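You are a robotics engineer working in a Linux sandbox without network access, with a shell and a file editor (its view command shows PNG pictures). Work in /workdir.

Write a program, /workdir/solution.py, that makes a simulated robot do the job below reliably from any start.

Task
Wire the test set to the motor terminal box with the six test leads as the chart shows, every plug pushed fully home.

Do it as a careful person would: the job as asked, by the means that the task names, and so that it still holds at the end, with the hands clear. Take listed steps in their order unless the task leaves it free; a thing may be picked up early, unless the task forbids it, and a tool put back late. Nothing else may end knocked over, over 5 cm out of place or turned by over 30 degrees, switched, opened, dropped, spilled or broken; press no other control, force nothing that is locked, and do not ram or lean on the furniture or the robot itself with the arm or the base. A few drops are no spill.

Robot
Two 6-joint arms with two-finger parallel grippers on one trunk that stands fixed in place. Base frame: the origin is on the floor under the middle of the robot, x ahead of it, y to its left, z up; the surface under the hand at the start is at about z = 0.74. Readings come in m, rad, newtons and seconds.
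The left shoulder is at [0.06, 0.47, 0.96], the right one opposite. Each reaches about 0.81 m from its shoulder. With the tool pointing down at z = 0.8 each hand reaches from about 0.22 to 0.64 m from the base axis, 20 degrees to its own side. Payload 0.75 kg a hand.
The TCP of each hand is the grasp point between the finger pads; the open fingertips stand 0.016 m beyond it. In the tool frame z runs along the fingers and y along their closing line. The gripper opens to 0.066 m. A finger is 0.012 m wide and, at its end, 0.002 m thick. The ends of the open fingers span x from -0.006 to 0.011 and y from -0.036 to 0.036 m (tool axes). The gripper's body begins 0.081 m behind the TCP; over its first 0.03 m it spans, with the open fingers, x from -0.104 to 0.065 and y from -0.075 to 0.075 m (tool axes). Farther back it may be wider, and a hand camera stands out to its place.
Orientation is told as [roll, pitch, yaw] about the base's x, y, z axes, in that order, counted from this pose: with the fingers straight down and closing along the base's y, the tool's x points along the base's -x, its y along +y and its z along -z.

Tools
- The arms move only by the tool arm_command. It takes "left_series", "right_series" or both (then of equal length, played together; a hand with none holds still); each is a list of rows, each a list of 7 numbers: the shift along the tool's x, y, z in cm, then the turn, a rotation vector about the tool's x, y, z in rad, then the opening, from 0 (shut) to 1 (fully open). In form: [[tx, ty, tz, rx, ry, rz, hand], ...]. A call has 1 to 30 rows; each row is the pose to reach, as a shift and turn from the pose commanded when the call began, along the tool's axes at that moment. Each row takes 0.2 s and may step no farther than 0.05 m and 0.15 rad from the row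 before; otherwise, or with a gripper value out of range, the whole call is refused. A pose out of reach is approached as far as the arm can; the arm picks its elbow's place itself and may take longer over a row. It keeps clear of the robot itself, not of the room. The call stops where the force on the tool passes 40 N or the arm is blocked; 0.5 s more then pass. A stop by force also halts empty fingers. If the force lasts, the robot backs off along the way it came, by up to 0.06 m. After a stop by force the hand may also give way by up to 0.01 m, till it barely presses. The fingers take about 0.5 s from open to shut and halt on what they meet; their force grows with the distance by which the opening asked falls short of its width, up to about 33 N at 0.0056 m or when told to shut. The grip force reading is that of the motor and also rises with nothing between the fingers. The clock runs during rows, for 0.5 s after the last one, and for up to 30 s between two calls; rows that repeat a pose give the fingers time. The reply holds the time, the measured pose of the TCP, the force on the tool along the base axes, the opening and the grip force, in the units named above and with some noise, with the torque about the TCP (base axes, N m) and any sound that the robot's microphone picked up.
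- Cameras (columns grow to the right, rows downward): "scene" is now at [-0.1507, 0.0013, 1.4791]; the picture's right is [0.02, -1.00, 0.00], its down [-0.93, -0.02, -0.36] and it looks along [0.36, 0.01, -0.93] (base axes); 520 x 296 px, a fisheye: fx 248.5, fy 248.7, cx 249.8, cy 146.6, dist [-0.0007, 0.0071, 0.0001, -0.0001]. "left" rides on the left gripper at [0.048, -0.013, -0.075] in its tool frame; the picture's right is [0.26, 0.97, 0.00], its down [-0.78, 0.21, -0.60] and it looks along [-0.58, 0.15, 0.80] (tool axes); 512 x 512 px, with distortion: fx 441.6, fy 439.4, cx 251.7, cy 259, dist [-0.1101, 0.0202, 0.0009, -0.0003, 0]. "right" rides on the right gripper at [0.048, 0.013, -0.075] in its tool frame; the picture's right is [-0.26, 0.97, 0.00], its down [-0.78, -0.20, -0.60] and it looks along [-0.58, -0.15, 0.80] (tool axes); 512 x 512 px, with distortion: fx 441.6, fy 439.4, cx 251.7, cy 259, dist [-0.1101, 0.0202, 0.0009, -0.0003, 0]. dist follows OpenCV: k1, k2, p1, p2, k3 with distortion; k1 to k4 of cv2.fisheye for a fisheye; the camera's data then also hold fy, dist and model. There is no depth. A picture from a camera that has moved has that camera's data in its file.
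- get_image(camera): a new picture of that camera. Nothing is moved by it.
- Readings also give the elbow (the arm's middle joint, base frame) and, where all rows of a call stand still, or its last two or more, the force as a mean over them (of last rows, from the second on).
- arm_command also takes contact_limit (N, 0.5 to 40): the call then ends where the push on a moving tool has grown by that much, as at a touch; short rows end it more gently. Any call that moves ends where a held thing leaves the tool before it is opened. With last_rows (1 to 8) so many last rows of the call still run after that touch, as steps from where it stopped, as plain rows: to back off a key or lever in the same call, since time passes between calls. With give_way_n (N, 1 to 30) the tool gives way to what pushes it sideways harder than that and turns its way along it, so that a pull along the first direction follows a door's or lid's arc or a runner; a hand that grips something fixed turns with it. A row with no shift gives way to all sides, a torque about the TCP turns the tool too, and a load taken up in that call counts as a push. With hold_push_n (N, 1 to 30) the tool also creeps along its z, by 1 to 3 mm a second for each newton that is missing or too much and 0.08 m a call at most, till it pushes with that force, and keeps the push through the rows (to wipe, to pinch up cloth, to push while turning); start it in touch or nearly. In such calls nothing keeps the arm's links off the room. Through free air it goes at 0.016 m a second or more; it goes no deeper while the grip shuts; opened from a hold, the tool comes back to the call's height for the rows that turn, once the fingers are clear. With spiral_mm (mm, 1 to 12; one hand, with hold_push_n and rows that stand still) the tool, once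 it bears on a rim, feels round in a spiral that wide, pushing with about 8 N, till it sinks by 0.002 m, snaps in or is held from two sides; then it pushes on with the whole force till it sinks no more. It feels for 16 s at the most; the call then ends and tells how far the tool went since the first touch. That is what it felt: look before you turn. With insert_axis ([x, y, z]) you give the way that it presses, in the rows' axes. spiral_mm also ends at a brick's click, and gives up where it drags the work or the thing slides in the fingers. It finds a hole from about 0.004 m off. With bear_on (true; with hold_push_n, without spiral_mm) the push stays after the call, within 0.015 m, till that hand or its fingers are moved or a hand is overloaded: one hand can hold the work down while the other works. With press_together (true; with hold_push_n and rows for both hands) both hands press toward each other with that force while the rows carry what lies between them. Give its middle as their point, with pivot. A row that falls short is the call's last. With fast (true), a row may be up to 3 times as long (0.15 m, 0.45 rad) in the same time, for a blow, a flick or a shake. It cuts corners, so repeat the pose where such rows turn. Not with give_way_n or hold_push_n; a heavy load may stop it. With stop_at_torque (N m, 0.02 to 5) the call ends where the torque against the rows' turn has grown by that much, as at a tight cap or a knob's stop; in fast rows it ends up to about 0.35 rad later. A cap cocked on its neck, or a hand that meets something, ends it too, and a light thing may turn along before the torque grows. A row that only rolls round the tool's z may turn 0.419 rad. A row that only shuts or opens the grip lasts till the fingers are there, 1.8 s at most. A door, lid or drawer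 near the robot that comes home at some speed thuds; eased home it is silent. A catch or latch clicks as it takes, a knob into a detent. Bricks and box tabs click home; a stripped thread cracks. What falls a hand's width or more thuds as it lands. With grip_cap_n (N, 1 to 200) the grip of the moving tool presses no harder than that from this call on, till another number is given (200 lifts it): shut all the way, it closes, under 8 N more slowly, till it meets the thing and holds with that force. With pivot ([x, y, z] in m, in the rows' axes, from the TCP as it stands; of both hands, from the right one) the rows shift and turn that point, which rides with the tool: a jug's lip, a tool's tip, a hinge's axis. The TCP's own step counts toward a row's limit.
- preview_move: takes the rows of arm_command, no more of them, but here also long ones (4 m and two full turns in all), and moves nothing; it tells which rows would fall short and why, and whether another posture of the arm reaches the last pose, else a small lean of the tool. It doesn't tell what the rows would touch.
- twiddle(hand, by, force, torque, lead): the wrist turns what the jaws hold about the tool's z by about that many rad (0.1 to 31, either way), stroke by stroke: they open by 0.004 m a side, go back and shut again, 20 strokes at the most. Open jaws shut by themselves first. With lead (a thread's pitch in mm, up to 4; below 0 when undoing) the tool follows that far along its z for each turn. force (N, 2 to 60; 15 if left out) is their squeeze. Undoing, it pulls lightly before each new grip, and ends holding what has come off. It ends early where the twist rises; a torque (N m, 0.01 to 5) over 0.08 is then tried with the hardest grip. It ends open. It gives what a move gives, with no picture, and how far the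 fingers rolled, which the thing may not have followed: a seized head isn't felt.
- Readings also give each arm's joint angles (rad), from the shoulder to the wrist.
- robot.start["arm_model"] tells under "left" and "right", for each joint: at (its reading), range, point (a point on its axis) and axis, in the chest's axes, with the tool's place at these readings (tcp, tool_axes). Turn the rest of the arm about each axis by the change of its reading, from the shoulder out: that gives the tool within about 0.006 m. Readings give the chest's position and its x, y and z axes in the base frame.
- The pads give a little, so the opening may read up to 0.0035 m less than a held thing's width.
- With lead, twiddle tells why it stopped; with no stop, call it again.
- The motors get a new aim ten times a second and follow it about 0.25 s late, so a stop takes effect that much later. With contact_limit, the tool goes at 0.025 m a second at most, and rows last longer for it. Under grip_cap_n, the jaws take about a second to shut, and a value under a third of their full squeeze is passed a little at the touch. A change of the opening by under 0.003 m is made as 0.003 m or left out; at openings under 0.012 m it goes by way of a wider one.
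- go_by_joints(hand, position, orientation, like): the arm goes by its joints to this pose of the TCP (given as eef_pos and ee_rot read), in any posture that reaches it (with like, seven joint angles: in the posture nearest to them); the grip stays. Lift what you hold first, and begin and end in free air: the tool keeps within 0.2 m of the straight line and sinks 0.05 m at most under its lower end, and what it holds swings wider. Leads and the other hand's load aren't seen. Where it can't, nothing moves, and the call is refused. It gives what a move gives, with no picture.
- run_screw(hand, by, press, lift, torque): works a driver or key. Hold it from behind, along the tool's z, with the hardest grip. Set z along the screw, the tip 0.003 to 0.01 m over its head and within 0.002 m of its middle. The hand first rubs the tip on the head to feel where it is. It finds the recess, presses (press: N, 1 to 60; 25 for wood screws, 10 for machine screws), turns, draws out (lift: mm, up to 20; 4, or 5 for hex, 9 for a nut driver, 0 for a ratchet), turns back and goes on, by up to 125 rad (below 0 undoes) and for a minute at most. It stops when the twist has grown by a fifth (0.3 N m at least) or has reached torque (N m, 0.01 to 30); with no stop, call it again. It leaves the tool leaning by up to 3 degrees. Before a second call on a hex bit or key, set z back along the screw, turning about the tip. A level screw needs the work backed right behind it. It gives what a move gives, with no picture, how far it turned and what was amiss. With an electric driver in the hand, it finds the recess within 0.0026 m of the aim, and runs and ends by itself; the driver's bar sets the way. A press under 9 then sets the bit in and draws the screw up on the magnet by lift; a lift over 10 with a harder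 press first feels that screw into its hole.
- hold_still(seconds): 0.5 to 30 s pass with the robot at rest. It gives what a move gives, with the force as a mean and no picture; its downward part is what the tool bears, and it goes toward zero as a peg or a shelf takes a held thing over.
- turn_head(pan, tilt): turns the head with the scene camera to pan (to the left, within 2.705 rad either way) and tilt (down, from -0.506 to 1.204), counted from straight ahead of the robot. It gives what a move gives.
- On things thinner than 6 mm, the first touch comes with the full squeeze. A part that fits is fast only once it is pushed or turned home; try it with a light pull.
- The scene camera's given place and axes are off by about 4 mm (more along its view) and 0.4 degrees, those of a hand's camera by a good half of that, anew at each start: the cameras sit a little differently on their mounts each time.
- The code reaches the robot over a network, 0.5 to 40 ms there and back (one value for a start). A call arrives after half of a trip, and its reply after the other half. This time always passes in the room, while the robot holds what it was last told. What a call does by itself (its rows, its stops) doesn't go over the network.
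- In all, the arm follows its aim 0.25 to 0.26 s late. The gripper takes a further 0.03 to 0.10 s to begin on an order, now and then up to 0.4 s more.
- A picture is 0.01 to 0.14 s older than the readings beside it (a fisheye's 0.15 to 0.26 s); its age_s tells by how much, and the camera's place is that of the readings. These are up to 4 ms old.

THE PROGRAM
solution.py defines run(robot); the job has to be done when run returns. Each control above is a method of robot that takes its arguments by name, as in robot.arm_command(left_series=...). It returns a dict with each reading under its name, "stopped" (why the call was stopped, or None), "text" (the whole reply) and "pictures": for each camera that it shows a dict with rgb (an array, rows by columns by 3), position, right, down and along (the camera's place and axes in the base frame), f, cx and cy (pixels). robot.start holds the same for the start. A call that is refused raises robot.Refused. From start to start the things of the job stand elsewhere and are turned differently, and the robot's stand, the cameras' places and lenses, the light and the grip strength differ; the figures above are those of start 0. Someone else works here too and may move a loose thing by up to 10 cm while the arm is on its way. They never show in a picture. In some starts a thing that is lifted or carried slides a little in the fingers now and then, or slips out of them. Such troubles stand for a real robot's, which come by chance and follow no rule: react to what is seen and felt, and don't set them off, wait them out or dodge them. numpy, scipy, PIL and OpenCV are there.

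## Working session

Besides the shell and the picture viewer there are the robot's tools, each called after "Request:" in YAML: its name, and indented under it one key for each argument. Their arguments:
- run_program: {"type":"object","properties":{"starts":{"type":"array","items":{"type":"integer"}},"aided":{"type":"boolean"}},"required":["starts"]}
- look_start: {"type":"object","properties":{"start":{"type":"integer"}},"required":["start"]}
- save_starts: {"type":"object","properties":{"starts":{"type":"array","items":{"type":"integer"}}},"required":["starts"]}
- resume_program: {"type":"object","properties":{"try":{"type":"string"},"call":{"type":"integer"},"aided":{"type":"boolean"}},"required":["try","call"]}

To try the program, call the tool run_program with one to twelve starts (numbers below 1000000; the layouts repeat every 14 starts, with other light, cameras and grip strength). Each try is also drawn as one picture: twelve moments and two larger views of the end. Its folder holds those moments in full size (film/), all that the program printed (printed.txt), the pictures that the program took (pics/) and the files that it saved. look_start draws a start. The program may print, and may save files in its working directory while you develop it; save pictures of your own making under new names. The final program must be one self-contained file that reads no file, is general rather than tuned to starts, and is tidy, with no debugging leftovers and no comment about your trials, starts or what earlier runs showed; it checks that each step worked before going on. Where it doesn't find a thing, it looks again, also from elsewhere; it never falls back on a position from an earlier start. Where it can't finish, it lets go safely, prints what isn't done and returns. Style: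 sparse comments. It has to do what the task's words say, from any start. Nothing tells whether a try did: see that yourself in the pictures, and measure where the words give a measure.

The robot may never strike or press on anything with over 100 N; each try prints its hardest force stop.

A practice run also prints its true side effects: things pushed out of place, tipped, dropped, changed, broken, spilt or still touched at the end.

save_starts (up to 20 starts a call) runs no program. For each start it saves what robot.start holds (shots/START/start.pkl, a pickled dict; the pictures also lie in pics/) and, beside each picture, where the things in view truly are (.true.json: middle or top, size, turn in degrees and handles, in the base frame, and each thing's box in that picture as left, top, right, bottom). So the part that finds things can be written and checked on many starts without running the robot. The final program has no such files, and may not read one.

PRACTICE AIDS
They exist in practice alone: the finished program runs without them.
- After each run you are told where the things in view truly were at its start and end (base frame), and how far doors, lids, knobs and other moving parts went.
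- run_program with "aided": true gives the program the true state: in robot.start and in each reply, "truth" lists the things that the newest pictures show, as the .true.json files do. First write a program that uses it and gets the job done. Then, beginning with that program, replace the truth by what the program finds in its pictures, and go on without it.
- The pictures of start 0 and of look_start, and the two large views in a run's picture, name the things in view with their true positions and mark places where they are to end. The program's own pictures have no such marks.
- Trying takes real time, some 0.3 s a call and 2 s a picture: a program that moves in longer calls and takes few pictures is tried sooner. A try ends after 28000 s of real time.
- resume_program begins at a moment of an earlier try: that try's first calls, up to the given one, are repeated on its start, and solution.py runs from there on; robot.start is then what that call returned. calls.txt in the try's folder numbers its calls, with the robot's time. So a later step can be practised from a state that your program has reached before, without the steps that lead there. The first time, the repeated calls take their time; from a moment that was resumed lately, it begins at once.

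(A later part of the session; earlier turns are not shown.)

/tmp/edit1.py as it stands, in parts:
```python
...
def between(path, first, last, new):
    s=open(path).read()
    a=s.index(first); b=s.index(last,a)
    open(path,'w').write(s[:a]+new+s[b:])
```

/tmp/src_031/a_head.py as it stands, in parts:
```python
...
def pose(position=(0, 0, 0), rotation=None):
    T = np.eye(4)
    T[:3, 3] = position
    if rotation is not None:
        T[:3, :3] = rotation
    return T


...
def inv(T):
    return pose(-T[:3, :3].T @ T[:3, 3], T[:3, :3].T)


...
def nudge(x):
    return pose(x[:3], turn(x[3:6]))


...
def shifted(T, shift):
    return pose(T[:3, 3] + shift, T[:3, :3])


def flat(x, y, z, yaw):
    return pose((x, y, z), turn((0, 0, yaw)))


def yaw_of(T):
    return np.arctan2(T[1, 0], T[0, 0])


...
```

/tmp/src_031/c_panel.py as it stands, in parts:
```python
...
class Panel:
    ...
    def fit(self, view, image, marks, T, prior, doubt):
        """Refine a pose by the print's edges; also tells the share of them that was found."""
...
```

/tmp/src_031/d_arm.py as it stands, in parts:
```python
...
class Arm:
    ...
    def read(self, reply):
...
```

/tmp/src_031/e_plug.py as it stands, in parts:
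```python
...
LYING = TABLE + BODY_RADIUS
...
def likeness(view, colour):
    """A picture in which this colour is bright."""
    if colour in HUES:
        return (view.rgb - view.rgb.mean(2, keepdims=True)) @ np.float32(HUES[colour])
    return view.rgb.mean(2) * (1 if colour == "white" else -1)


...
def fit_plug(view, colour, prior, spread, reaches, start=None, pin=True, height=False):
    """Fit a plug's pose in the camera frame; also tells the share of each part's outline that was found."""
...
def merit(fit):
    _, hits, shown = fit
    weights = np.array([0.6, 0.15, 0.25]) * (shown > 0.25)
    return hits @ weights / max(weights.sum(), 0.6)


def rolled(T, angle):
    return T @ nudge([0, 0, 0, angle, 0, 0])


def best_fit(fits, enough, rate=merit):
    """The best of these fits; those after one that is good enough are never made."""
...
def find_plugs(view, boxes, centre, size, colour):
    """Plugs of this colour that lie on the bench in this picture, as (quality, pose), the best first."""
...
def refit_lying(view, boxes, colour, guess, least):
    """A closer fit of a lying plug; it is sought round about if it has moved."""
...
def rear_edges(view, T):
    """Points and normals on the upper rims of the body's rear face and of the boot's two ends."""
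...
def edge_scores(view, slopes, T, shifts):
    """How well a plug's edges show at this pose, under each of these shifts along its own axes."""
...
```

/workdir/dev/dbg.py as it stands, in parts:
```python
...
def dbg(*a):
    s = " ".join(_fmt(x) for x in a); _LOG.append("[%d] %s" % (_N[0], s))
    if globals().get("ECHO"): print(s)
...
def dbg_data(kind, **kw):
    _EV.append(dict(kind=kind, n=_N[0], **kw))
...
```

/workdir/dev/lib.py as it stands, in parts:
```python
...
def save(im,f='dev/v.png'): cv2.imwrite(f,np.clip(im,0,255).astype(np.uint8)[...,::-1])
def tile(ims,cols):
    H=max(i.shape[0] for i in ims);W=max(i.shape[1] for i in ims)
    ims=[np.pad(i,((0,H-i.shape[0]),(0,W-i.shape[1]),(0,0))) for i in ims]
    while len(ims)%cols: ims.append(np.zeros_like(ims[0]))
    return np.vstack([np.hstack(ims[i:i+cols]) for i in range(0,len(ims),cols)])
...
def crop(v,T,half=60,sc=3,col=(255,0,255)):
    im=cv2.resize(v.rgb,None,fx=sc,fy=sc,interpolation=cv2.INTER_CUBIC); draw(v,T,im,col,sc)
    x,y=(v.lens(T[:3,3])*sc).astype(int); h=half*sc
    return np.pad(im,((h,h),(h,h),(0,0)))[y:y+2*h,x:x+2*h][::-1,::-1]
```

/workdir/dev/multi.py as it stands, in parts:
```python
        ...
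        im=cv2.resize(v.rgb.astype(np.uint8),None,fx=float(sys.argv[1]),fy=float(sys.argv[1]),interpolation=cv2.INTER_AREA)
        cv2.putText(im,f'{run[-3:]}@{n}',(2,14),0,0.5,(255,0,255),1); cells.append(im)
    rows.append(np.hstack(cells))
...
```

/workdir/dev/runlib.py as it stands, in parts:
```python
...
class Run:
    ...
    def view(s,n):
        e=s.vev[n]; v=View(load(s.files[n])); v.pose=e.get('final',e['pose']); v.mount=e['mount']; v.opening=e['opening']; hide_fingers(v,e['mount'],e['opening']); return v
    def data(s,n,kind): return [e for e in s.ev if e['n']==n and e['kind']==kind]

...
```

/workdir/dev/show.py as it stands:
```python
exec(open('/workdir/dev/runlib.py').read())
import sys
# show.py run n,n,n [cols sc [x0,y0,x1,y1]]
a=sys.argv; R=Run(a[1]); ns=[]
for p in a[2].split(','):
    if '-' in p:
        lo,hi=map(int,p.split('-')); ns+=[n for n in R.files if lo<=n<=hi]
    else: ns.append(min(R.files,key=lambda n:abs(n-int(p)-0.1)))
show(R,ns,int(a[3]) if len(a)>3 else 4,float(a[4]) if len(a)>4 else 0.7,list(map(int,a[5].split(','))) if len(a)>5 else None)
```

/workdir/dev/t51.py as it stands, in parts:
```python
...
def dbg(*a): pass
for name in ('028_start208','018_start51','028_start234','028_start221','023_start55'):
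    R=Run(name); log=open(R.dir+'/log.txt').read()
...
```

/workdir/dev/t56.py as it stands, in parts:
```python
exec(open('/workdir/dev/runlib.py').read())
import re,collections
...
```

View /workdir/dev/v.png

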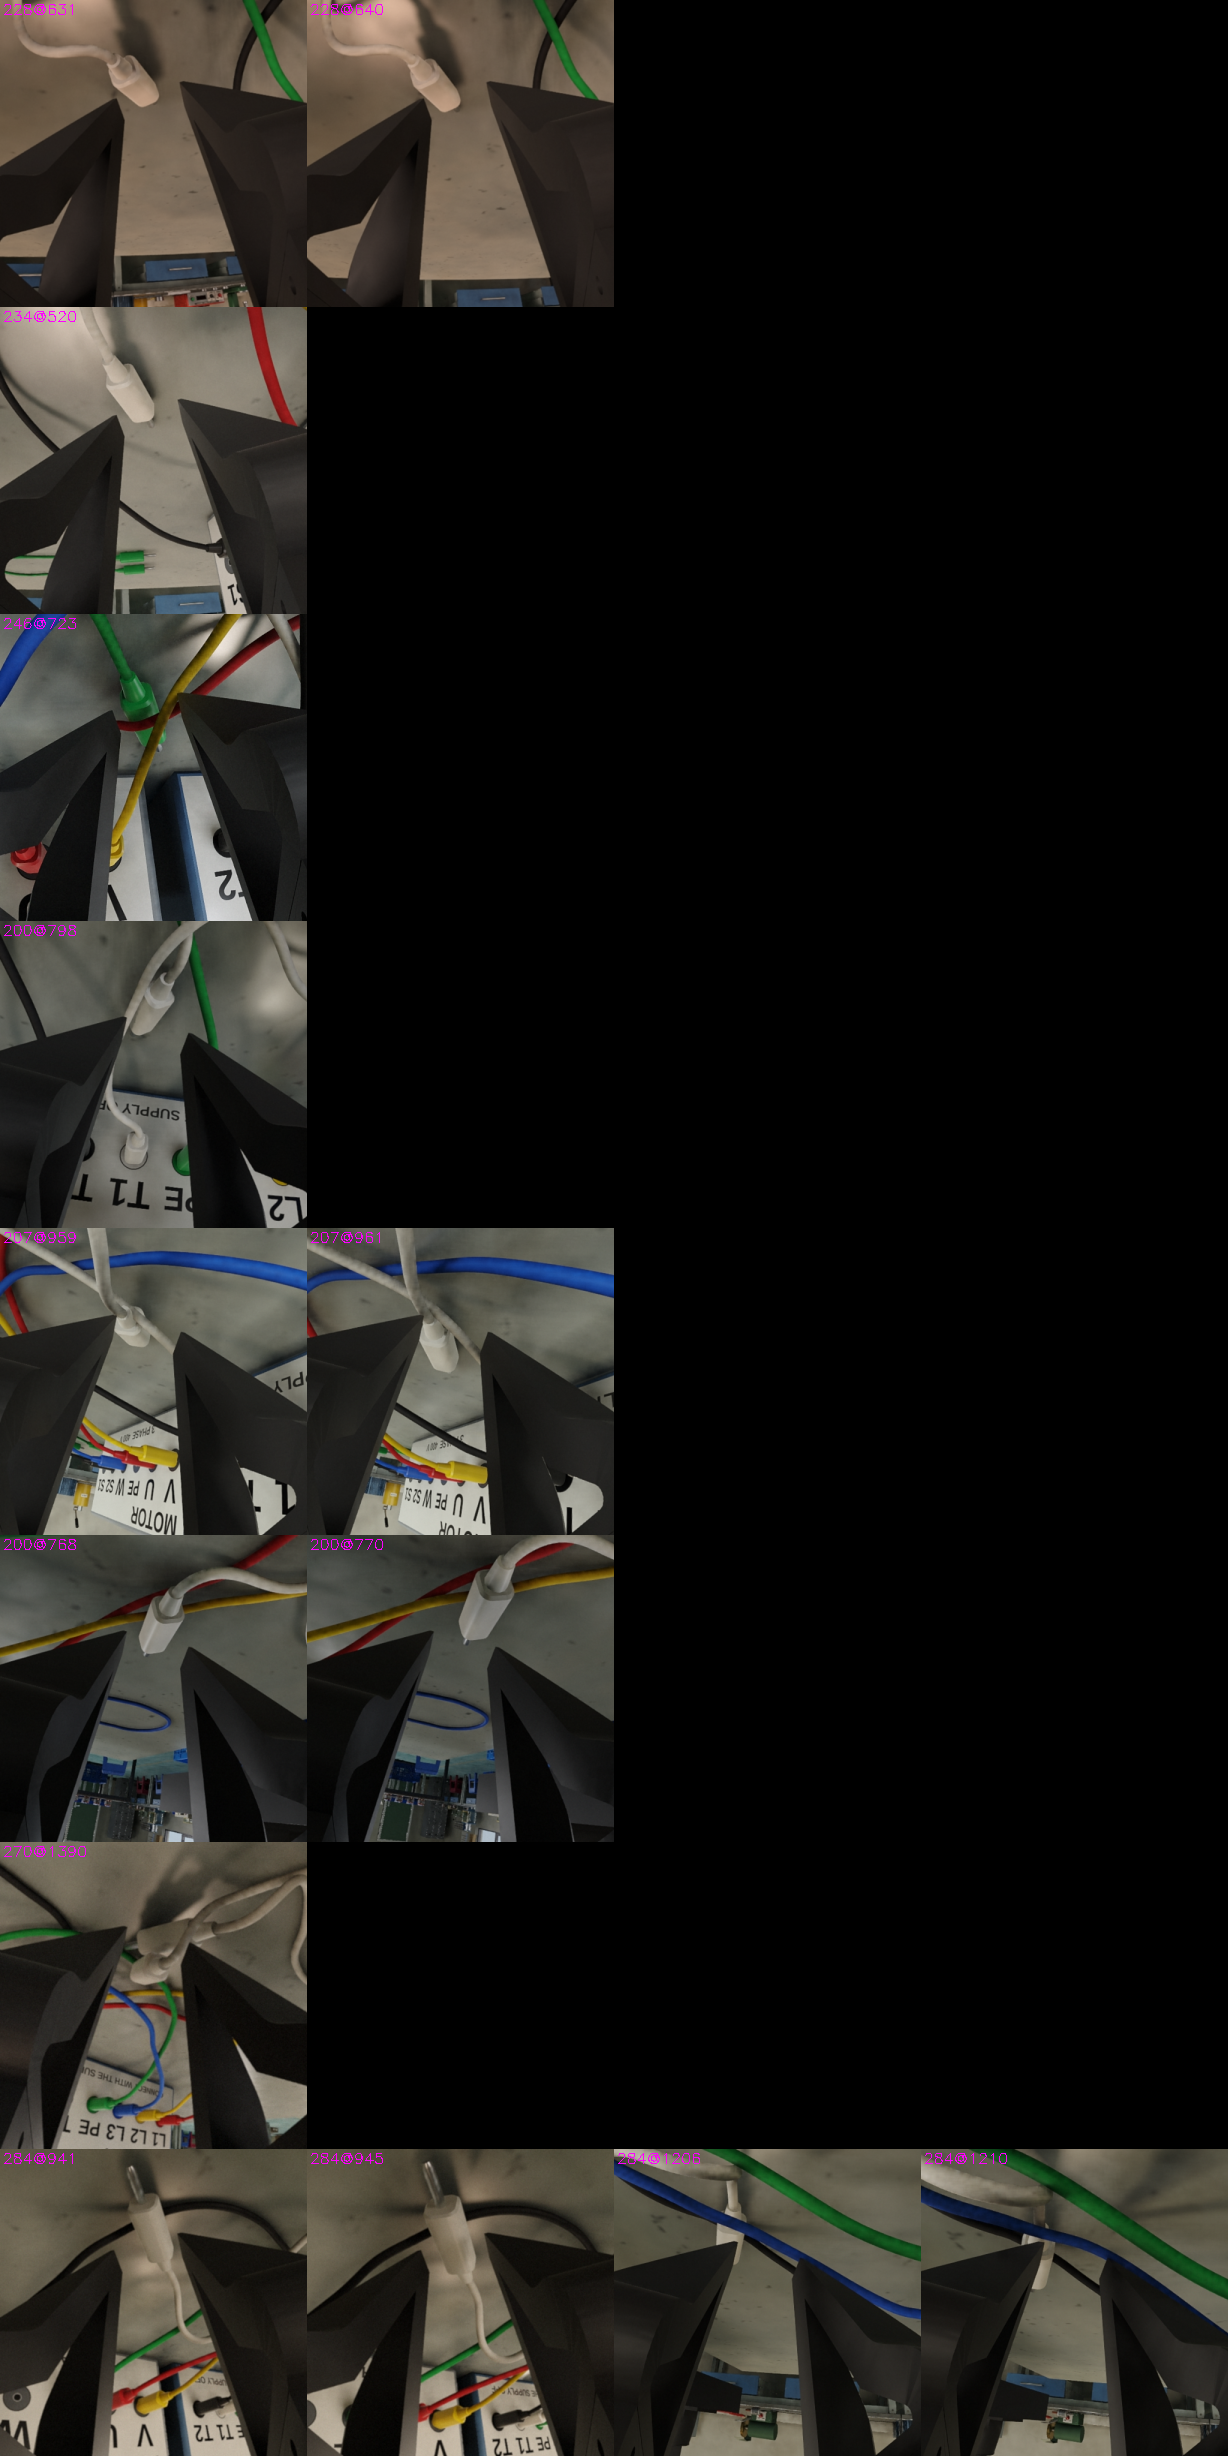

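```bash
cd /workdir; cat > dev/t58.py <<'EOF'
exec(open('/workdir/dev/runlib.py').read())
import time
cases={'028_start228':[631,640,642],'028_start234':[520],'029_start203':[795],'029_start246':[723,727],'031_start200':[798],'031_start207':[959,961,963,965],'032_start200':[768,770,772],'032_start270':[1390,1392],'032_start284':[809,820,822,833,835,837,849,851,941,945,947,1206,1210]}
def slopes_of(view, colour):
    layers = (np.log(view.rgb.mean(2) + 15), likeness(view, colour) / 150)
    return np.dstack([ndi.gaussian_filter(layer, 1.5, order=order) for layer in layers for order in ((0, 1), (1, 0))])
def wide(view, colour, near):
    slopes = slopes_of(view, colour)
    shifts = np.array(list(itertools.product(np.arange(-14, 14.1, 1.0), np.arange(-14, 14.1, 1.0), [0]))) / 1000
    choices = []
    for up, yaw, pitch, roll in itertools.product((0.002, 0.009, 0.017), np.arange(-0.3, 0.31, 0.15), (-0.25, 0, 0.25, 0.5), (0, np.pi / 4)):
        if up < 0.025*abs(pitch)-0.004: continue
        T = rolled(inv(view.pose) @ flat(*near[:2, 3], LYING + up, yaw_of(near) + yaw) @ nudge([0, 0, 0, 0, pitch, 0]), roll)
        moves = shifts @ view.pose[:3, :3]
        scores = edge_scores(view, slopes, T, moves @ T[:3, :3])
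        choices.append((scores.max(), shifted(T, moves[scores.argmax()])))
    for _, T in sorted(choices, key=lambda choice: -choice[0])[:5]:
        yield fit_plug(view, colour, T, np.array([0.002, 0.002, 0.002, 0.2, 0.1, 0.1]), (0.0015, 0.001, 0.0007, 0.0007))
out=[]
for run,ns in cases.items():
    R=Run(run)
    for n in ns:
        v=R.view(n); d=R.data(n,'fit')[-1]; t=time.time()
        def rate(fit):
            height = (v.pose @ fit[0])[2, 3] - LYING
            return merit(fit) - (min(height, 0) / 0.012) ** 2 - (max(height, 0) / 0.04) ** 2
        best=best_fit(wide(v,d['colour'],d['guess']),0.88,merit); W=v.pose@best[0]
        print(run,n,d['colour'],'rate %.2f merit %.2f'%(rate(best),merit(best)),best[1].round(2),(W[:3,3]*1e3).round(),'yaw',round(np.degrees(yaw_of(W))),'pitch',round(np.degrees(-np.arcsin(W[2,0]))),'guess',(d['guess'][:3,3]*1e3).round(),round(np.degrees(yaw_of(d['guess']))),'%.1fs'%(time.time()-t))
        v.rgb=255*(v.rgb/255)**0.7
        im=np.ascontiguousarray(crop(v,best[0],120,1,(0,255,0)).astype(np.uint8)); cv2.putText(im,f'{run[-3:]}@{n}',(5,20),0,0.6,(255,0,255),2); out.append(im)
save(tile(out,6))
EOF
python dev/t58.py
```

```text
028_start228 631 white rate 0.91 merit 0.97 [1.   1.   0.88] [357. -18. 756.] yaw -49 pitch 23 guess [364. -19. 746.] -56 4.7s
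028_start228 640 white rate 0.89 merit 0.94 [1.   0.9  0.83] [357. -19. 756.] yaw -49 pitch 23 guess [362. -17. 746.] -57 4.2s
028_start228 642 white rate 0.97 merit 1.00 [1. 1. 1.] [360. -24. 754.] yaw -57 pitch 18 guess [362. -17. 746.] -57 4.0s
028_start234 520 white rate 0.94 merit 0.96 [1.   0.93 0.9 ] [419. -57. 752.] yaw -56 pitch 14 guess [427. -56. 746.] -61 4.0s
029_start203 795 green rate 0.56 merit 0.56 [0.42 0.78 0.75] [ 396. -202.  746.] yaw -43 pitch 0 guess [ 394. -202.  746.] -38 3.5s
029_start246 723 green rate 0.85 merit 0.85 [0.75 1.   1.  ] [468. -77. 746.] yaw 28 pitch 0 guess [464. -67. 747.] 28 3.6s
029_start246 727 green rate 0.81 merit 0.81 [0.69 1.   1.  ] [464. -68. 747.] yaw 29 pitch 1 guess [467. -76. 748.] 27 4.3s
031_start200 798 white rate 0.59 merit 0.74 [0.88 0.75 0.4 ] [424. 172. 762.] yaw -12 pitch 19 guess [436. 172. 746.] -8 4.1s
031_start207 959 white rate 0.79 merit 0.86 [0.86 0.   0.  ] [441.  11. 757.] yaw -59 pitch 24 guess [446.  11. 746.] -75 4.0s
031_start207 961 white rate 0.68 merit 0.68 [0.78 0.22 0.73] [447.  -1. 750.] yaw -56 pitch 1 guess [446.  11. 746.] -75 3.8s
031_start207 963 white rate 0.71 merit 0.77 [0.78 0.   0.75] [442.  10. 756.] yaw -60 pitch 9 guess [446.  11. 746.] -75 4.0s
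031_start207 965 white rate 0.79 merit 0.84 [0.84 0.   0.  ] [442.   9. 756.] yaw -58 pitch 9 guess [446.  11. 746.] -75 3.8s
032_start200 768 white rate 0.86 merit 1.00 [1. 1. 1.] [397. 247. 761.] yaw 105 pitch 8 guess [400. 260. 746.] 105 3.9s
032_start200 770 white rate 0.88 merit 1.00 [1. 1. 1.] [396. 249. 760.] yaw 105 pitch 7 guess [396. 276. 749.] 103 3.8s
032_start200 772 white rate 0.53 merit 0.60 [0.59 0.   0.62] [403. 263. 757.] yaw 78 pitch 23 guess [396. 276. 749.] 103 3.8s
032_start270 1390 white rate 0.83 merit 0.92 [0.92 0.   0.  ] [344. 110. 758.] yaw 24 pitch 29 guess [350. 110. 746.] 31 4.6s
032_start270 1392 white rate 0.87 merit 0.93 [0.93 0.   0.  ] [346. 119. 756.] yaw 47 pitch 16 guess [346. 110. 749.] 36 4.0s
032_start284 809 white rate 0.85 merit 0.96 [1.   0.76 1.  ] [315. 137. 760.] yaw -37 pitch 19 guess [325. 140. 746.] -46 5.2s
032_start284 820 white rate 0.88 merit 0.98 [0.99 1.   0.95] [316. 138. 759.] yaw -38 pitch 19 guess [325. 142. 746.] -48 4.4s
032_start284 822 white rate 0.82 merit 0.87 [0.92 0.5  0.95] [314. 135. 755.] yaw -33 pitch -14 guess [325. 142. 746.] -48 4.4s
032_start284 833 white rate 0.74 merit 0.97 [0.97 0.89 1.  ] [315. 136. 766.] yaw -37 pitch 26 guess [327. 138. 746.] -44 4.4s
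032_start284 835 white rate 0.75 merit 0.94 [0.98 0.71 1.  ] [311. 133. 764.] yaw -37 pitch 20 guess [327. 138. 746.] -44 4.2s
032_start284 837 white rate 0.76 merit 0.99 [0.99 0.   1.  ] [317. 138. 766.] yaw -38 pitch 24 guess [327. 138. 746.] -44 4.0s
032_start284 849 white rate 0.90 merit 0.97 [0.95 1.   1.  ] [323. 137. 757.] yaw -31 pitch 19 guess [333. 140. 746.] -37 4.0s
032_start284 851 white rate 0.81 merit 0.85 [0.91 0.4  1.  ] [327. 133. 755.] yaw -31 pitch 13 guess [333. 140. 746.] -37 4.4s
032_start284 941 white rate 0.84 merit 0.91 [0.85 0.98 1.  ] [386. -38. 757.] yaw -128 pitch -4 guess [394. -37. 746.] -128 5.0s
032_start284 945 white rate 0.82 merit 0.94 [0.95 0.84 1.  ] [382. -30. 760.] yaw -131 pitch -3 guess [391. -34. 751.] -127 4.8s
032_start284 947 white rate 0.69 merit 0.69 [0.69 0.83 0.6 ] [377. -37. 748.] yaw -119 pitch 2 guess [391. -34. 751.] -127 5.1s
032_start284 1206 white rate 0.80 merit 0.85 [0.79 0.   1.  ] [396. -42. 755.] yaw -118 pitch 5 guess [406. -40. 746.] -120 4.4s
032_start284 1210 white rate 0.77 merit 0.83 [0.93 0.25 0.57] [396. -42. 756.] yaw -119 pitch 5 guess [406. -40. 746.] -120 3.8s
```

View /workdir/dev/v.png

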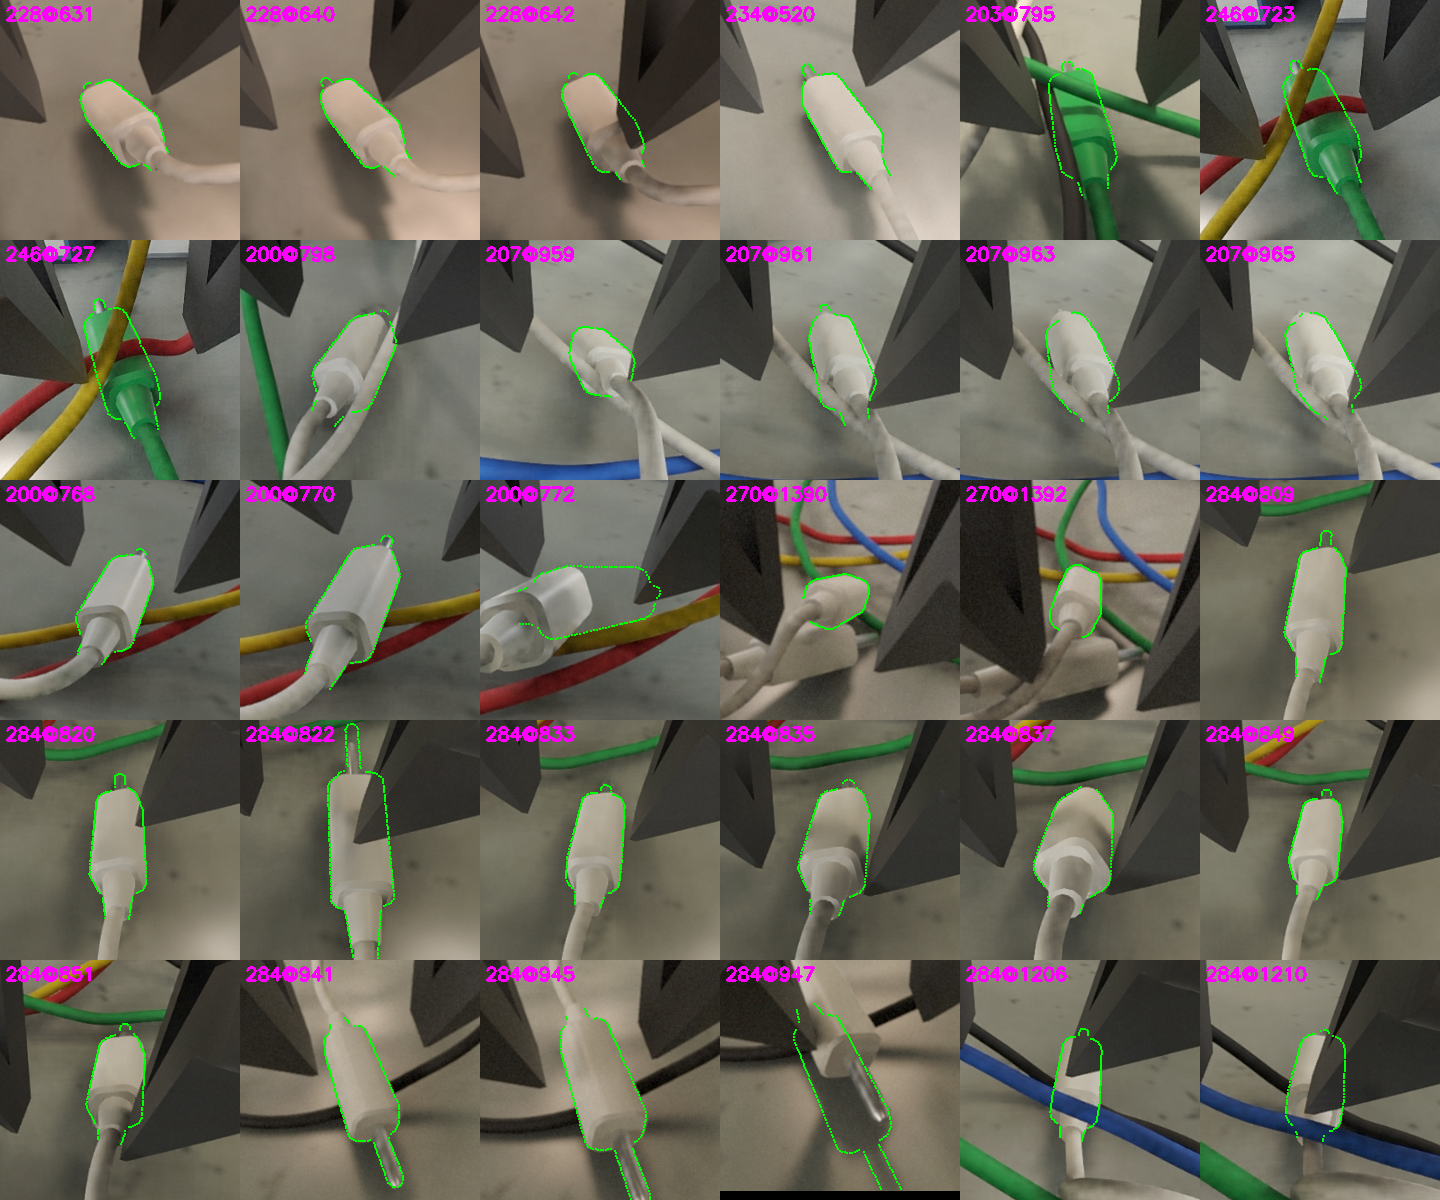

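```bash
cd /workdir; sed -n '/^\[98[0-9]\] == lay/,/^\[1012\]/p;' runs/032_start273/log.txt | grep -v "stride\|creep\|track" | cut -c1-240 | head -50; grep "==\|!!" runs/032_start273/log.txt | grep "green"; echo; grep -B22 -A3 "^\[1055\] !!" runs/032_start268/log.txt | grep -v "creep\|track" | cut -c1-220; echo;  grep -B12 -A3 "^\[1215\].*stopped" runs/032_start277/log.txt | grep -v "creep\|track" | cut -c1-220
```

```text
[26] == chart {'red': [(0, 0), (1, 1)], 'yellow': [(0, 1), (1, 0)], 'blue': [(0, 2), (1, 3)], 'green': [(0, 3), (1, 2)], 'white': [(0, 4), (1, 5)], 'black': [(0, 5), (1, 4)]}
[923] == lay green right [ 0.563 -0.493] -15 to [ 0.41  -0.508] -20 0.2578
[961] == lay green right [ 0.581 -0.427] -9 to [ 0.35   -0.2244] 20 0.9524
[1003] == lay green right [ 0.4114 -0.5134] -52 to [ 0.39   -0.3309] -20 0.06762
[1017] == lay green right [ 0.3295 -0.2309] 53 to [ 0.39   -0.2304] -20 0.5382
[1055] == lay green right [ 0.4094 -0.5154] -52 to [ 0.39   -0.3297] -20 0.06836
[1091] == lay green right [ 0.391  -0.2317] -1 to [ 0.33   -0.0297] 20 0.5394
[1129] == direct green right [ 0.399  -0.3277] -40 (1, 2)
[1178] == seated green (1, 2) True 0.01784
[1183] == direct green left [ 0.3308 -0.0295] 14 (0, 3)
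[1231] == seated green (0, 3) True 0.01684
[1242] == check green (0, 3) [16.3]
[1258] == check green (1, 2) [17.4]

[1045]   mv right [ 506.8 -418.2  757.6] q [0.14, 0.59, 1.81, -0.1, 0.59, 0.49] lag [6.3 0.9 9.9] F [-0.18 -0.24  0.78] op 0.0119 
[1046]   mv right [ 496.2 -415.7  764.4] q [0.15, 0.55, 1.85, -0.09, 0.59, 0.49] lag [ 5.9  3.6 14.1] F [ 8.3  0.9 -3.4] op 0.0119 
[1046] stride True 2
[1047]   mv right [ 480.7 -410.5  763.8] q [0.17, 0.52, 1.92, -0.11, 0.56, 0.54] lag [ 5.1  2.7 13.9] F [ 7.1  0.9 -3.8] op 0.0119 
[1047] stride True 2
[1048]   mv right [ 477.  -410.5  781.3] q [0.17, 0.47, 1.92, -0.1, 0.6, 0.52] lag [ 4.   3.4 13. ] F [ 6.   0.6 -4. ] op 0.0119 
[1048] stride True 2
[1049]   mv right [ 473.6 -410.2  801.5] q [0.17, 0.42, 1.93, -0.09, 0.65, 0.52] lag [ 3.5  3.7 12.7] F [ 6.5  0.6 -3.5] op 0.0119 
[1049] stride True 2
[1050] held [  0.6  -0.    0.   -3.  -11.4   1.8] [1. 1. 1.] [0.7 1.  1. ] [1.08, 1.08, 1.06, 1.08, 1.08, 1.08]
[1050] fouled 0
[1051]   mv right [ 468.7 -408.6  824.2] q [0.18, 0.36, 1.93, -0.08, 0.72, 0.51] lag [ 5.8  3.3 14.9] F [ 3.9 -1.  -4.2] op 0.0119 
[1051] stride True 2
[1052]   mv right [ 465.  -407.3  849.2] q [0.18, 0.29, 1.93, -0.08, 0.78, 0.5] lag [ 8.1  3.7 16.6] F [-0.6 -0.7 -4. ] op 0.0119 
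[1052] stride True 1
[1053]   mv right [ 438.8 -418.8  850.1] q [0.15, 0.22, 2.05, -0.04, 0.73, 0.36] lag [ 3.1 -1.4 10.2] F [ 6.8  2.2 -2.4] op 0.0119 
[1053] stride True 1
[1054]   mv right [ 410.9 -428.4  850.3] q [0.13, 0.13, 2.17, -0.02, 0.68, 0.21] lag [ 3.3 -1.6  8.7] F [-0.4 -1.5 -0.9] op 0 stopped in row 2 (right hand): the held thing left the tool; the commanded pose is now the mea
[1054] stride True 0
[1055]   mv right [ 403.5 -455.6  833.6] q [0.04, 0.15, 2.23, 0.0, 0.6, 0.11] lag [ 1.2 -2.   2. ] F [1.  0.9 3.1] op 0 
[1055] stride False 1
[1055] !! setback the right hand met something
[1056]   mv right [ 403.  -455.7  833.1] q [0.04, 0.15, 2.23, 0.0, 0.6, 0.1] lag [ 1.7 -1.9  2.5] F [1.  1.2 2.5] op 0.0241 
[1057]   mv right [ 397.9 -455.5  860.6] q [0.04, 0.07, 2.22, 0.01, 0.69, 0.09] lag [ 7.7  1.4 12.8] F [ 0.1 -0.2 -5.5] op 0.0241 
[1057] stride True 0

[1209]   mv right [ 506.3 -161.6  803.4] q [0.74, 0.64, 1.64, -0.78, 0.55, 1.32] lag [ 44.6 -27.2  30.5] F [-32.9  -9.2   3.5] op 0.0119 
[1210] push 22 8.347 [-32.9  -9.2   3.5]
[1211]   mv right [ 506.5 -161.5  803.5] q [0.74, 0.64, 1.63, -0.77, 0.56, 1.32] lag [ 49.  -30.7  32.9] F [-36.  -10.2   3.6] op 0.0119 
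[1212] push 25 8.372 [-36.  -10.2   3.6]
[1213]   mv right [ 506.8 -161.3  803.5] q [0.74, 0.64, 1.63, -0.78, 0.56, 1.33] lag [ 53.  -35.   35.5] F [-38.3  -9.    2.9] op 0.0119 
[1214] push 28 8.488 [-38.3  -9.    2.9]
[1215]   mv right [ 506.5 -161.7  803.5] q [0.74, 0.64, 1.63, -0.78, 0.56, 1.33] lag [ 57.6 -38.9  38. ] F [-1.3 -1.   1.1] op 0.0119 stopped in row 3 (right hand): the force on the tool passed its limit at 40 N (the rea
[1216] push 31 8.529 [-1.3 -1.   1.1]
```

```bash
cd /workdir; sed -n '/^\[1003\]/,/^\[1012\]/p' runs/032_start273/log.txt | grep -v "creep\|track" | cut -c1-330 | head -30;  sed -n '/^\[1055\] ==/,/^\[1062\]/p' runs/032_start273/log.txt | grep -v "creep\|track" | cut -c1-230 | head -30; python dev/show.py 032_start273 997,999,1001,1003,1005,1013 3 1
```

```text
[1003] == lay green right [ 0.4114 -0.5134] -52 to [ 0.39   -0.3309] -20 0.06762
[1004]   mv right [ 393.  -509.4  779.8] q [0.07, 0.3, 2.34, -0.88, 0.44, 1.78] lag [13.3  9.5 19.3] F [-4.3 -0.1  3. ] op 0.0238 
[1004] stride False 20
[1005] refit [1. 0. 1.] [0.8 0.  1. ] 0.9997
[1005] hover [ 412.6 -513.   747.1] -52.77 0.001229
[1006]   mv right [ 397.6 -509.7  766.2] q [0.07, 0.35, 2.33, -0.99, 0.4, 1.88] lag [14.8  6.2 13. ] F [-21.6   6.2  33.3] op 0.0238 stopped in row 4 (right hand): the force on the tool passed its limit at 42 N (the readings are from after the stop); the commanded pose is now the measured one stops so far: 1, the hardest at 42 N
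[1006] stride False 14
[1006] !! setback the right hand met something
[1007]   mv right [ 388.5 -501.5  797.2] q [0.13, 0.24, 2.37, -0.9, 0.49, 1.84] lag [4.1 2.  4.4] F [ 4.8 -0.7 -4.6] op 0.0238  stops so far: 1, the hardest at 42 N
[1007] stride True 4
[1008]   mv right [ 380.4 -491.9  825.4] q [0.17, 0.13, 2.38, -0.78, 0.57, 1.73] lag [4.7 1.4 3. ] F [ 4.5 -0.1 -3.9] op 0.0238  stops so far: 1, the hardest at 42 N
[1008] stride True 6
[1009]   mv right [ 375.4 -483.8  853.1] q [0.2, 0.03, 2.37, -0.68, 0.66, 1.64] lag [9.1 3.5 6.4] F [ 0.4 -0.4 -5.4] op 0.0238  stops so far: 1, the hardest at 42 N
[1009] stride True 6
[1010]   mv right [ 368.6 -475.3  880.1] q [0.21, -0.06, 2.35, -0.55, 0.75, 1.51] lag [8.1 3.8 6.6] F [-1.  -0.6 -4.2] op 0.0238  stops so far: 1, the hardest at 42 N
[1010] stride True 5
[1011]   mv right [ 369.9 -475.2  880.5] q [0.21, -0.06, 2.35, -0.55, 0.75, 1.51] lag [2.9 1.5 0.3] F [0.3 0.2 2.1] op 0.0238  stops so far: 1, the hardest at 42 N
[1011] stride True 6
[1012]   mv right [ 270.1 -228.7  889.8] q [0.86, 0.04, 2.12, -0.02, 1.0, 0.6] lag [3.7 6.9 3.3] F [-3.7 -4.4 -0.5] op 0.0661  stops so far: 1, the hardest at 42 N
[1055] == lay green right [ 0.4094 -0.5154] -52 to [ 0.39   -0.3297] -20 0.06836
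[1056]   mv right [ 398.3 -500.7  795.4] q [0.1, 0.26, 2.32, -0.78, 0.48, 1.68] lag [7.7 0.1 1.3] F [-4.2  0.1  2.6] op 0.0241  stops so far: 1, the hardest at 42 N
[1056] stride False 1
[1057] refit [1.  0.9 1. ] [1. 1. 1.] 0.9874
[1057] hover [ 410.  -515.1  746.8] -53.09 0.0006563
[1058]   mv right [ 402.7 -507.8  775.1] q [0.08, 0.33, 2.3, -0.87, 0.44, 1.78] lag [9.  0.8 1.2] F [-4.1  0.4  3.4] op 0.0241  stops so far: 1, the hardest at 42 N
[1058] stride False 2
[1059] refit [1. 1. 1.] [1. 1. 1.] 0.9999
[1059] hover [ 409.5 -514.7  746.9] -53.12 0.0005811
[1060]   mv right [ 408.1 -512.4  757.4] q [0.06, 0.4, 2.28, -0.95, 0.41, 1.86] lag [ 7.8  0.6 -0.1] F [-7.   1.9  8.6] op 0.0238  stops so far: 1, the hardest at 42 N
[1060] stride False 1
[1060] landed [ 0.2895 -0.0631 -0.9433]
[1061]   mv right [ 408.5 -511.9  757.3] q [0.06, 0.4, 2.29, -0.99, 0.4, 1.89] lag [-1.2  0.1 -6.8] F [-4.7  3.7 17.6] op 0.0247  stops so far: 1, the hardest at 42 N
[1061] stride False 5
[1061] landed [ 0.7  0.5 -1.1]
[1062]   mv right [ 408.2 -511.9  757.5] q [0.06, 0.4, 2.29, -0.98, 0.4, 1.88] lag [6.2 0.9 3.6] F [-2.2  1.6  2.4] op 0.0241  stops so far: 1, the hardest at 42 N
```

View /workdir/dev/v.png

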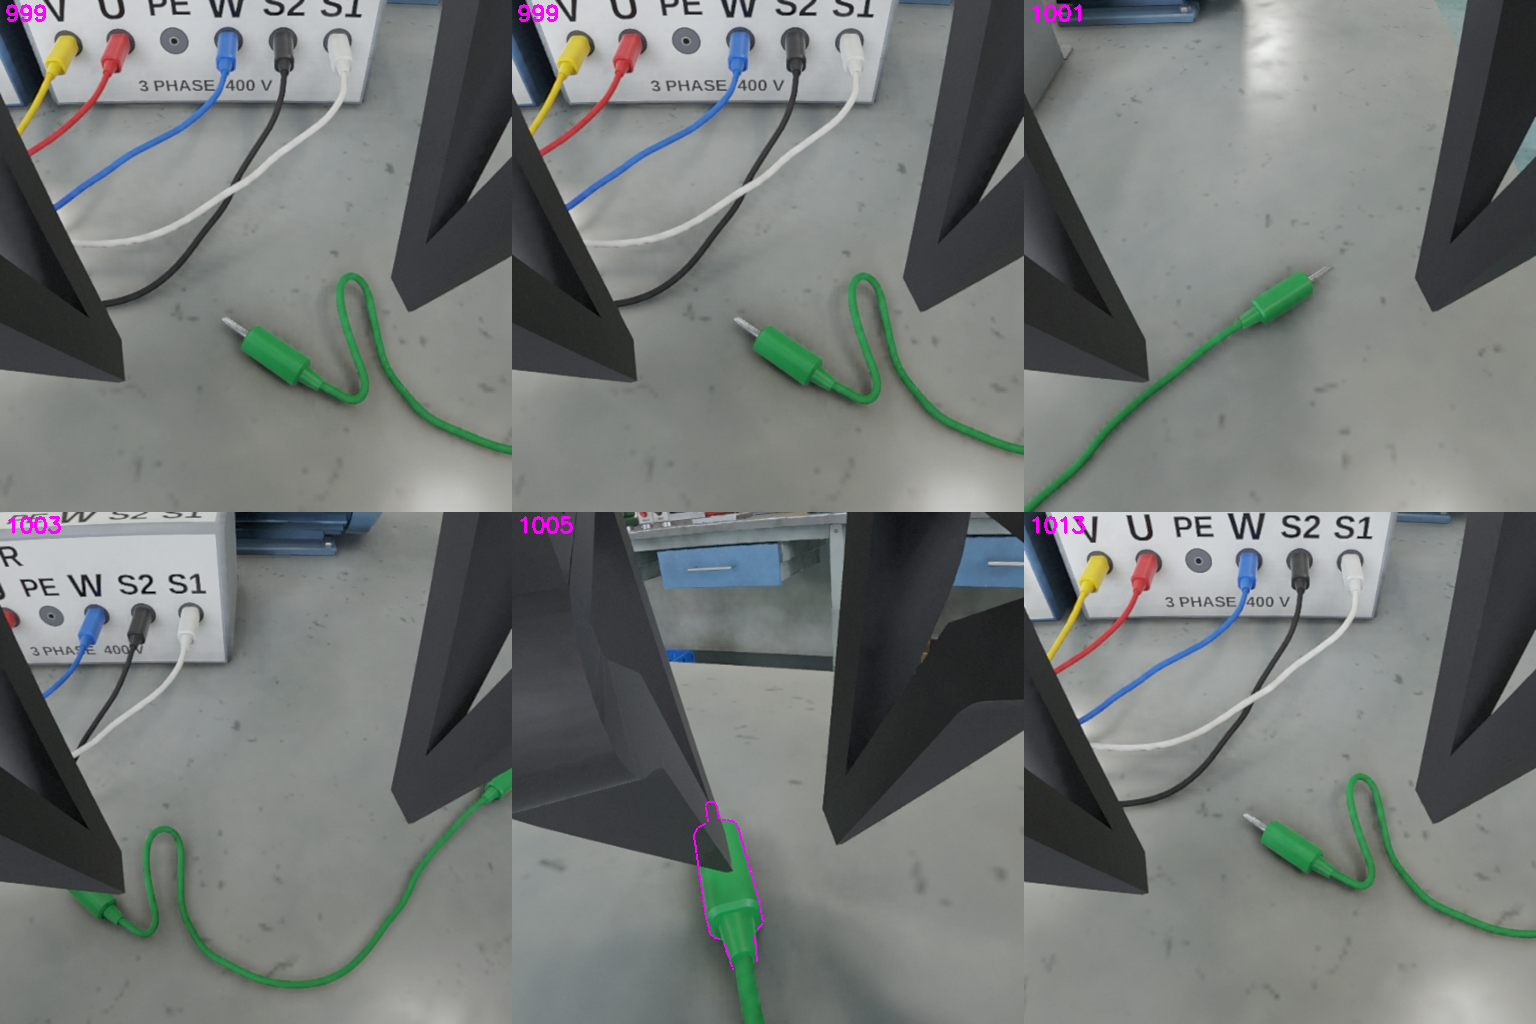

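```bash
cd /workdir; cat > /tmp/e41.py <<'EOF'
exec(open('/tmp/edit1.py').read())
P='src/e_plug.py'; G='src/g_job.py'
between(P,'def refit_lying(','def rear_edges(','''def refit_lying(view, boxes, colour, guess, least):
    """A closer fit of a lying plug. It may be propped up by a cable, and is sought round about if it has moved."""
    def start(near, shift, yaw=0.0, pitch=0.0, roll=0.0):
        return rolled(inv(view.pose) @ flat(*near[:2, 3], LYING, yaw_of(near) + yaw) @ nudge([*shift, 0, pitch, 0]), roll)

    def fits(near):
        for (ahead, up), roll in itertools.product([(0, 1), (0, 6), (6, 1), (-6, 1), (-12, 1), (12, 1), (-8, 11)], (0, np.pi / 4)):
            T = start(near, (ahead / 1000, 0, up / 1000), roll=roll)
            T = fit_plug(view, colour, T, np.array([0.006, 0.006, 0.006, 0.01, 0.03, 0.2]), (0.005, 0.002), height=True)[0]
            yield fit_plug(view, colour, T, np.array([0.002, 0.002, 0.002, 0.2, 0.05, 0.05]), (0.0015, 0.001, 0.0007))

    def propped_fits(near):
        moves = np.array(list(itertools.product(range(-14, 15), range(-14, 15), [0]))) / 1000 @ view.pose[:3, :3]
        tilts = [(0.002, 0), *itertools.product((0.009, 0.017), (-0.25, 0, 0.25, 0.5))]
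        starts = [start(near, (0, 0, up), yaw, pitch, roll) for up, pitch in tilts for yaw in np.linspace(-0.3, 0.3, 5) for roll in (0, np.pi / 4)]
        for T in clearest(view, colour, starts, moves, 5):
            yield fit_plug(view, colour, T, np.array([0.002, 0.002, 0.002, 0.2, 0.1, 0.1]), (0.0015, 0.001, 0.0007, 0.0007))

    def rate(fit):
        height = (view.pose @ fit[0])[2, 3] - LYING
        return merit(fit) - (min(height, 0) / 0.012) ** 2 - (max(height, 0) / 0.04) ** 2

    best = best_fit(fits(guess), 0.88, rate)
    if rate(best) < 0.8:
        others = [T for _, T in find_plugs(view, boxes, guess[:2, 3], 0.24, colour)]
        for T in sorted(others, key=lambda T: np.linalg.norm(T[:2, 3] - guess[:2, 3]))[:1]:
            if rate(best) < 0.55 or np.linalg.norm(T[:2, 3] - guess[:2, 3]) < 0.03:
                best = max(best, best_fit(fits(T), 0.88, rate), key=rate)
    if rate(best) < 0.75:
        best = max(best, best_fit(propped_fits(guess), 0.88, rate), key=rate)
    dbg("refit", *best[1:], rate(best))
    dbg_data("fit", T=best[0], colour=colour, guess=guess, what="lying")
    T = view.pose @ best[0]
    return shifted(T, (0, 0, max(0, LYING - 0.003 - T[2, 3]))) if rate(best) > least and best[2][0] > 0.4 else None


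''')
EOF
cat /tmp/edit1.py
```

```text
import re
def sub(path, old, new, count=1):
    s=open(path).read()
    assert s.count(old)==count, (path, old[:60], s.count(old))
    open(path,'w').write(s.replace(old,new))
def between(path, first, last, new):
    s=open(path).read()
    a=s.index(first); b=s.index(last,a)
    open(path,'w').write(s[:a]+new+s[b:])
```

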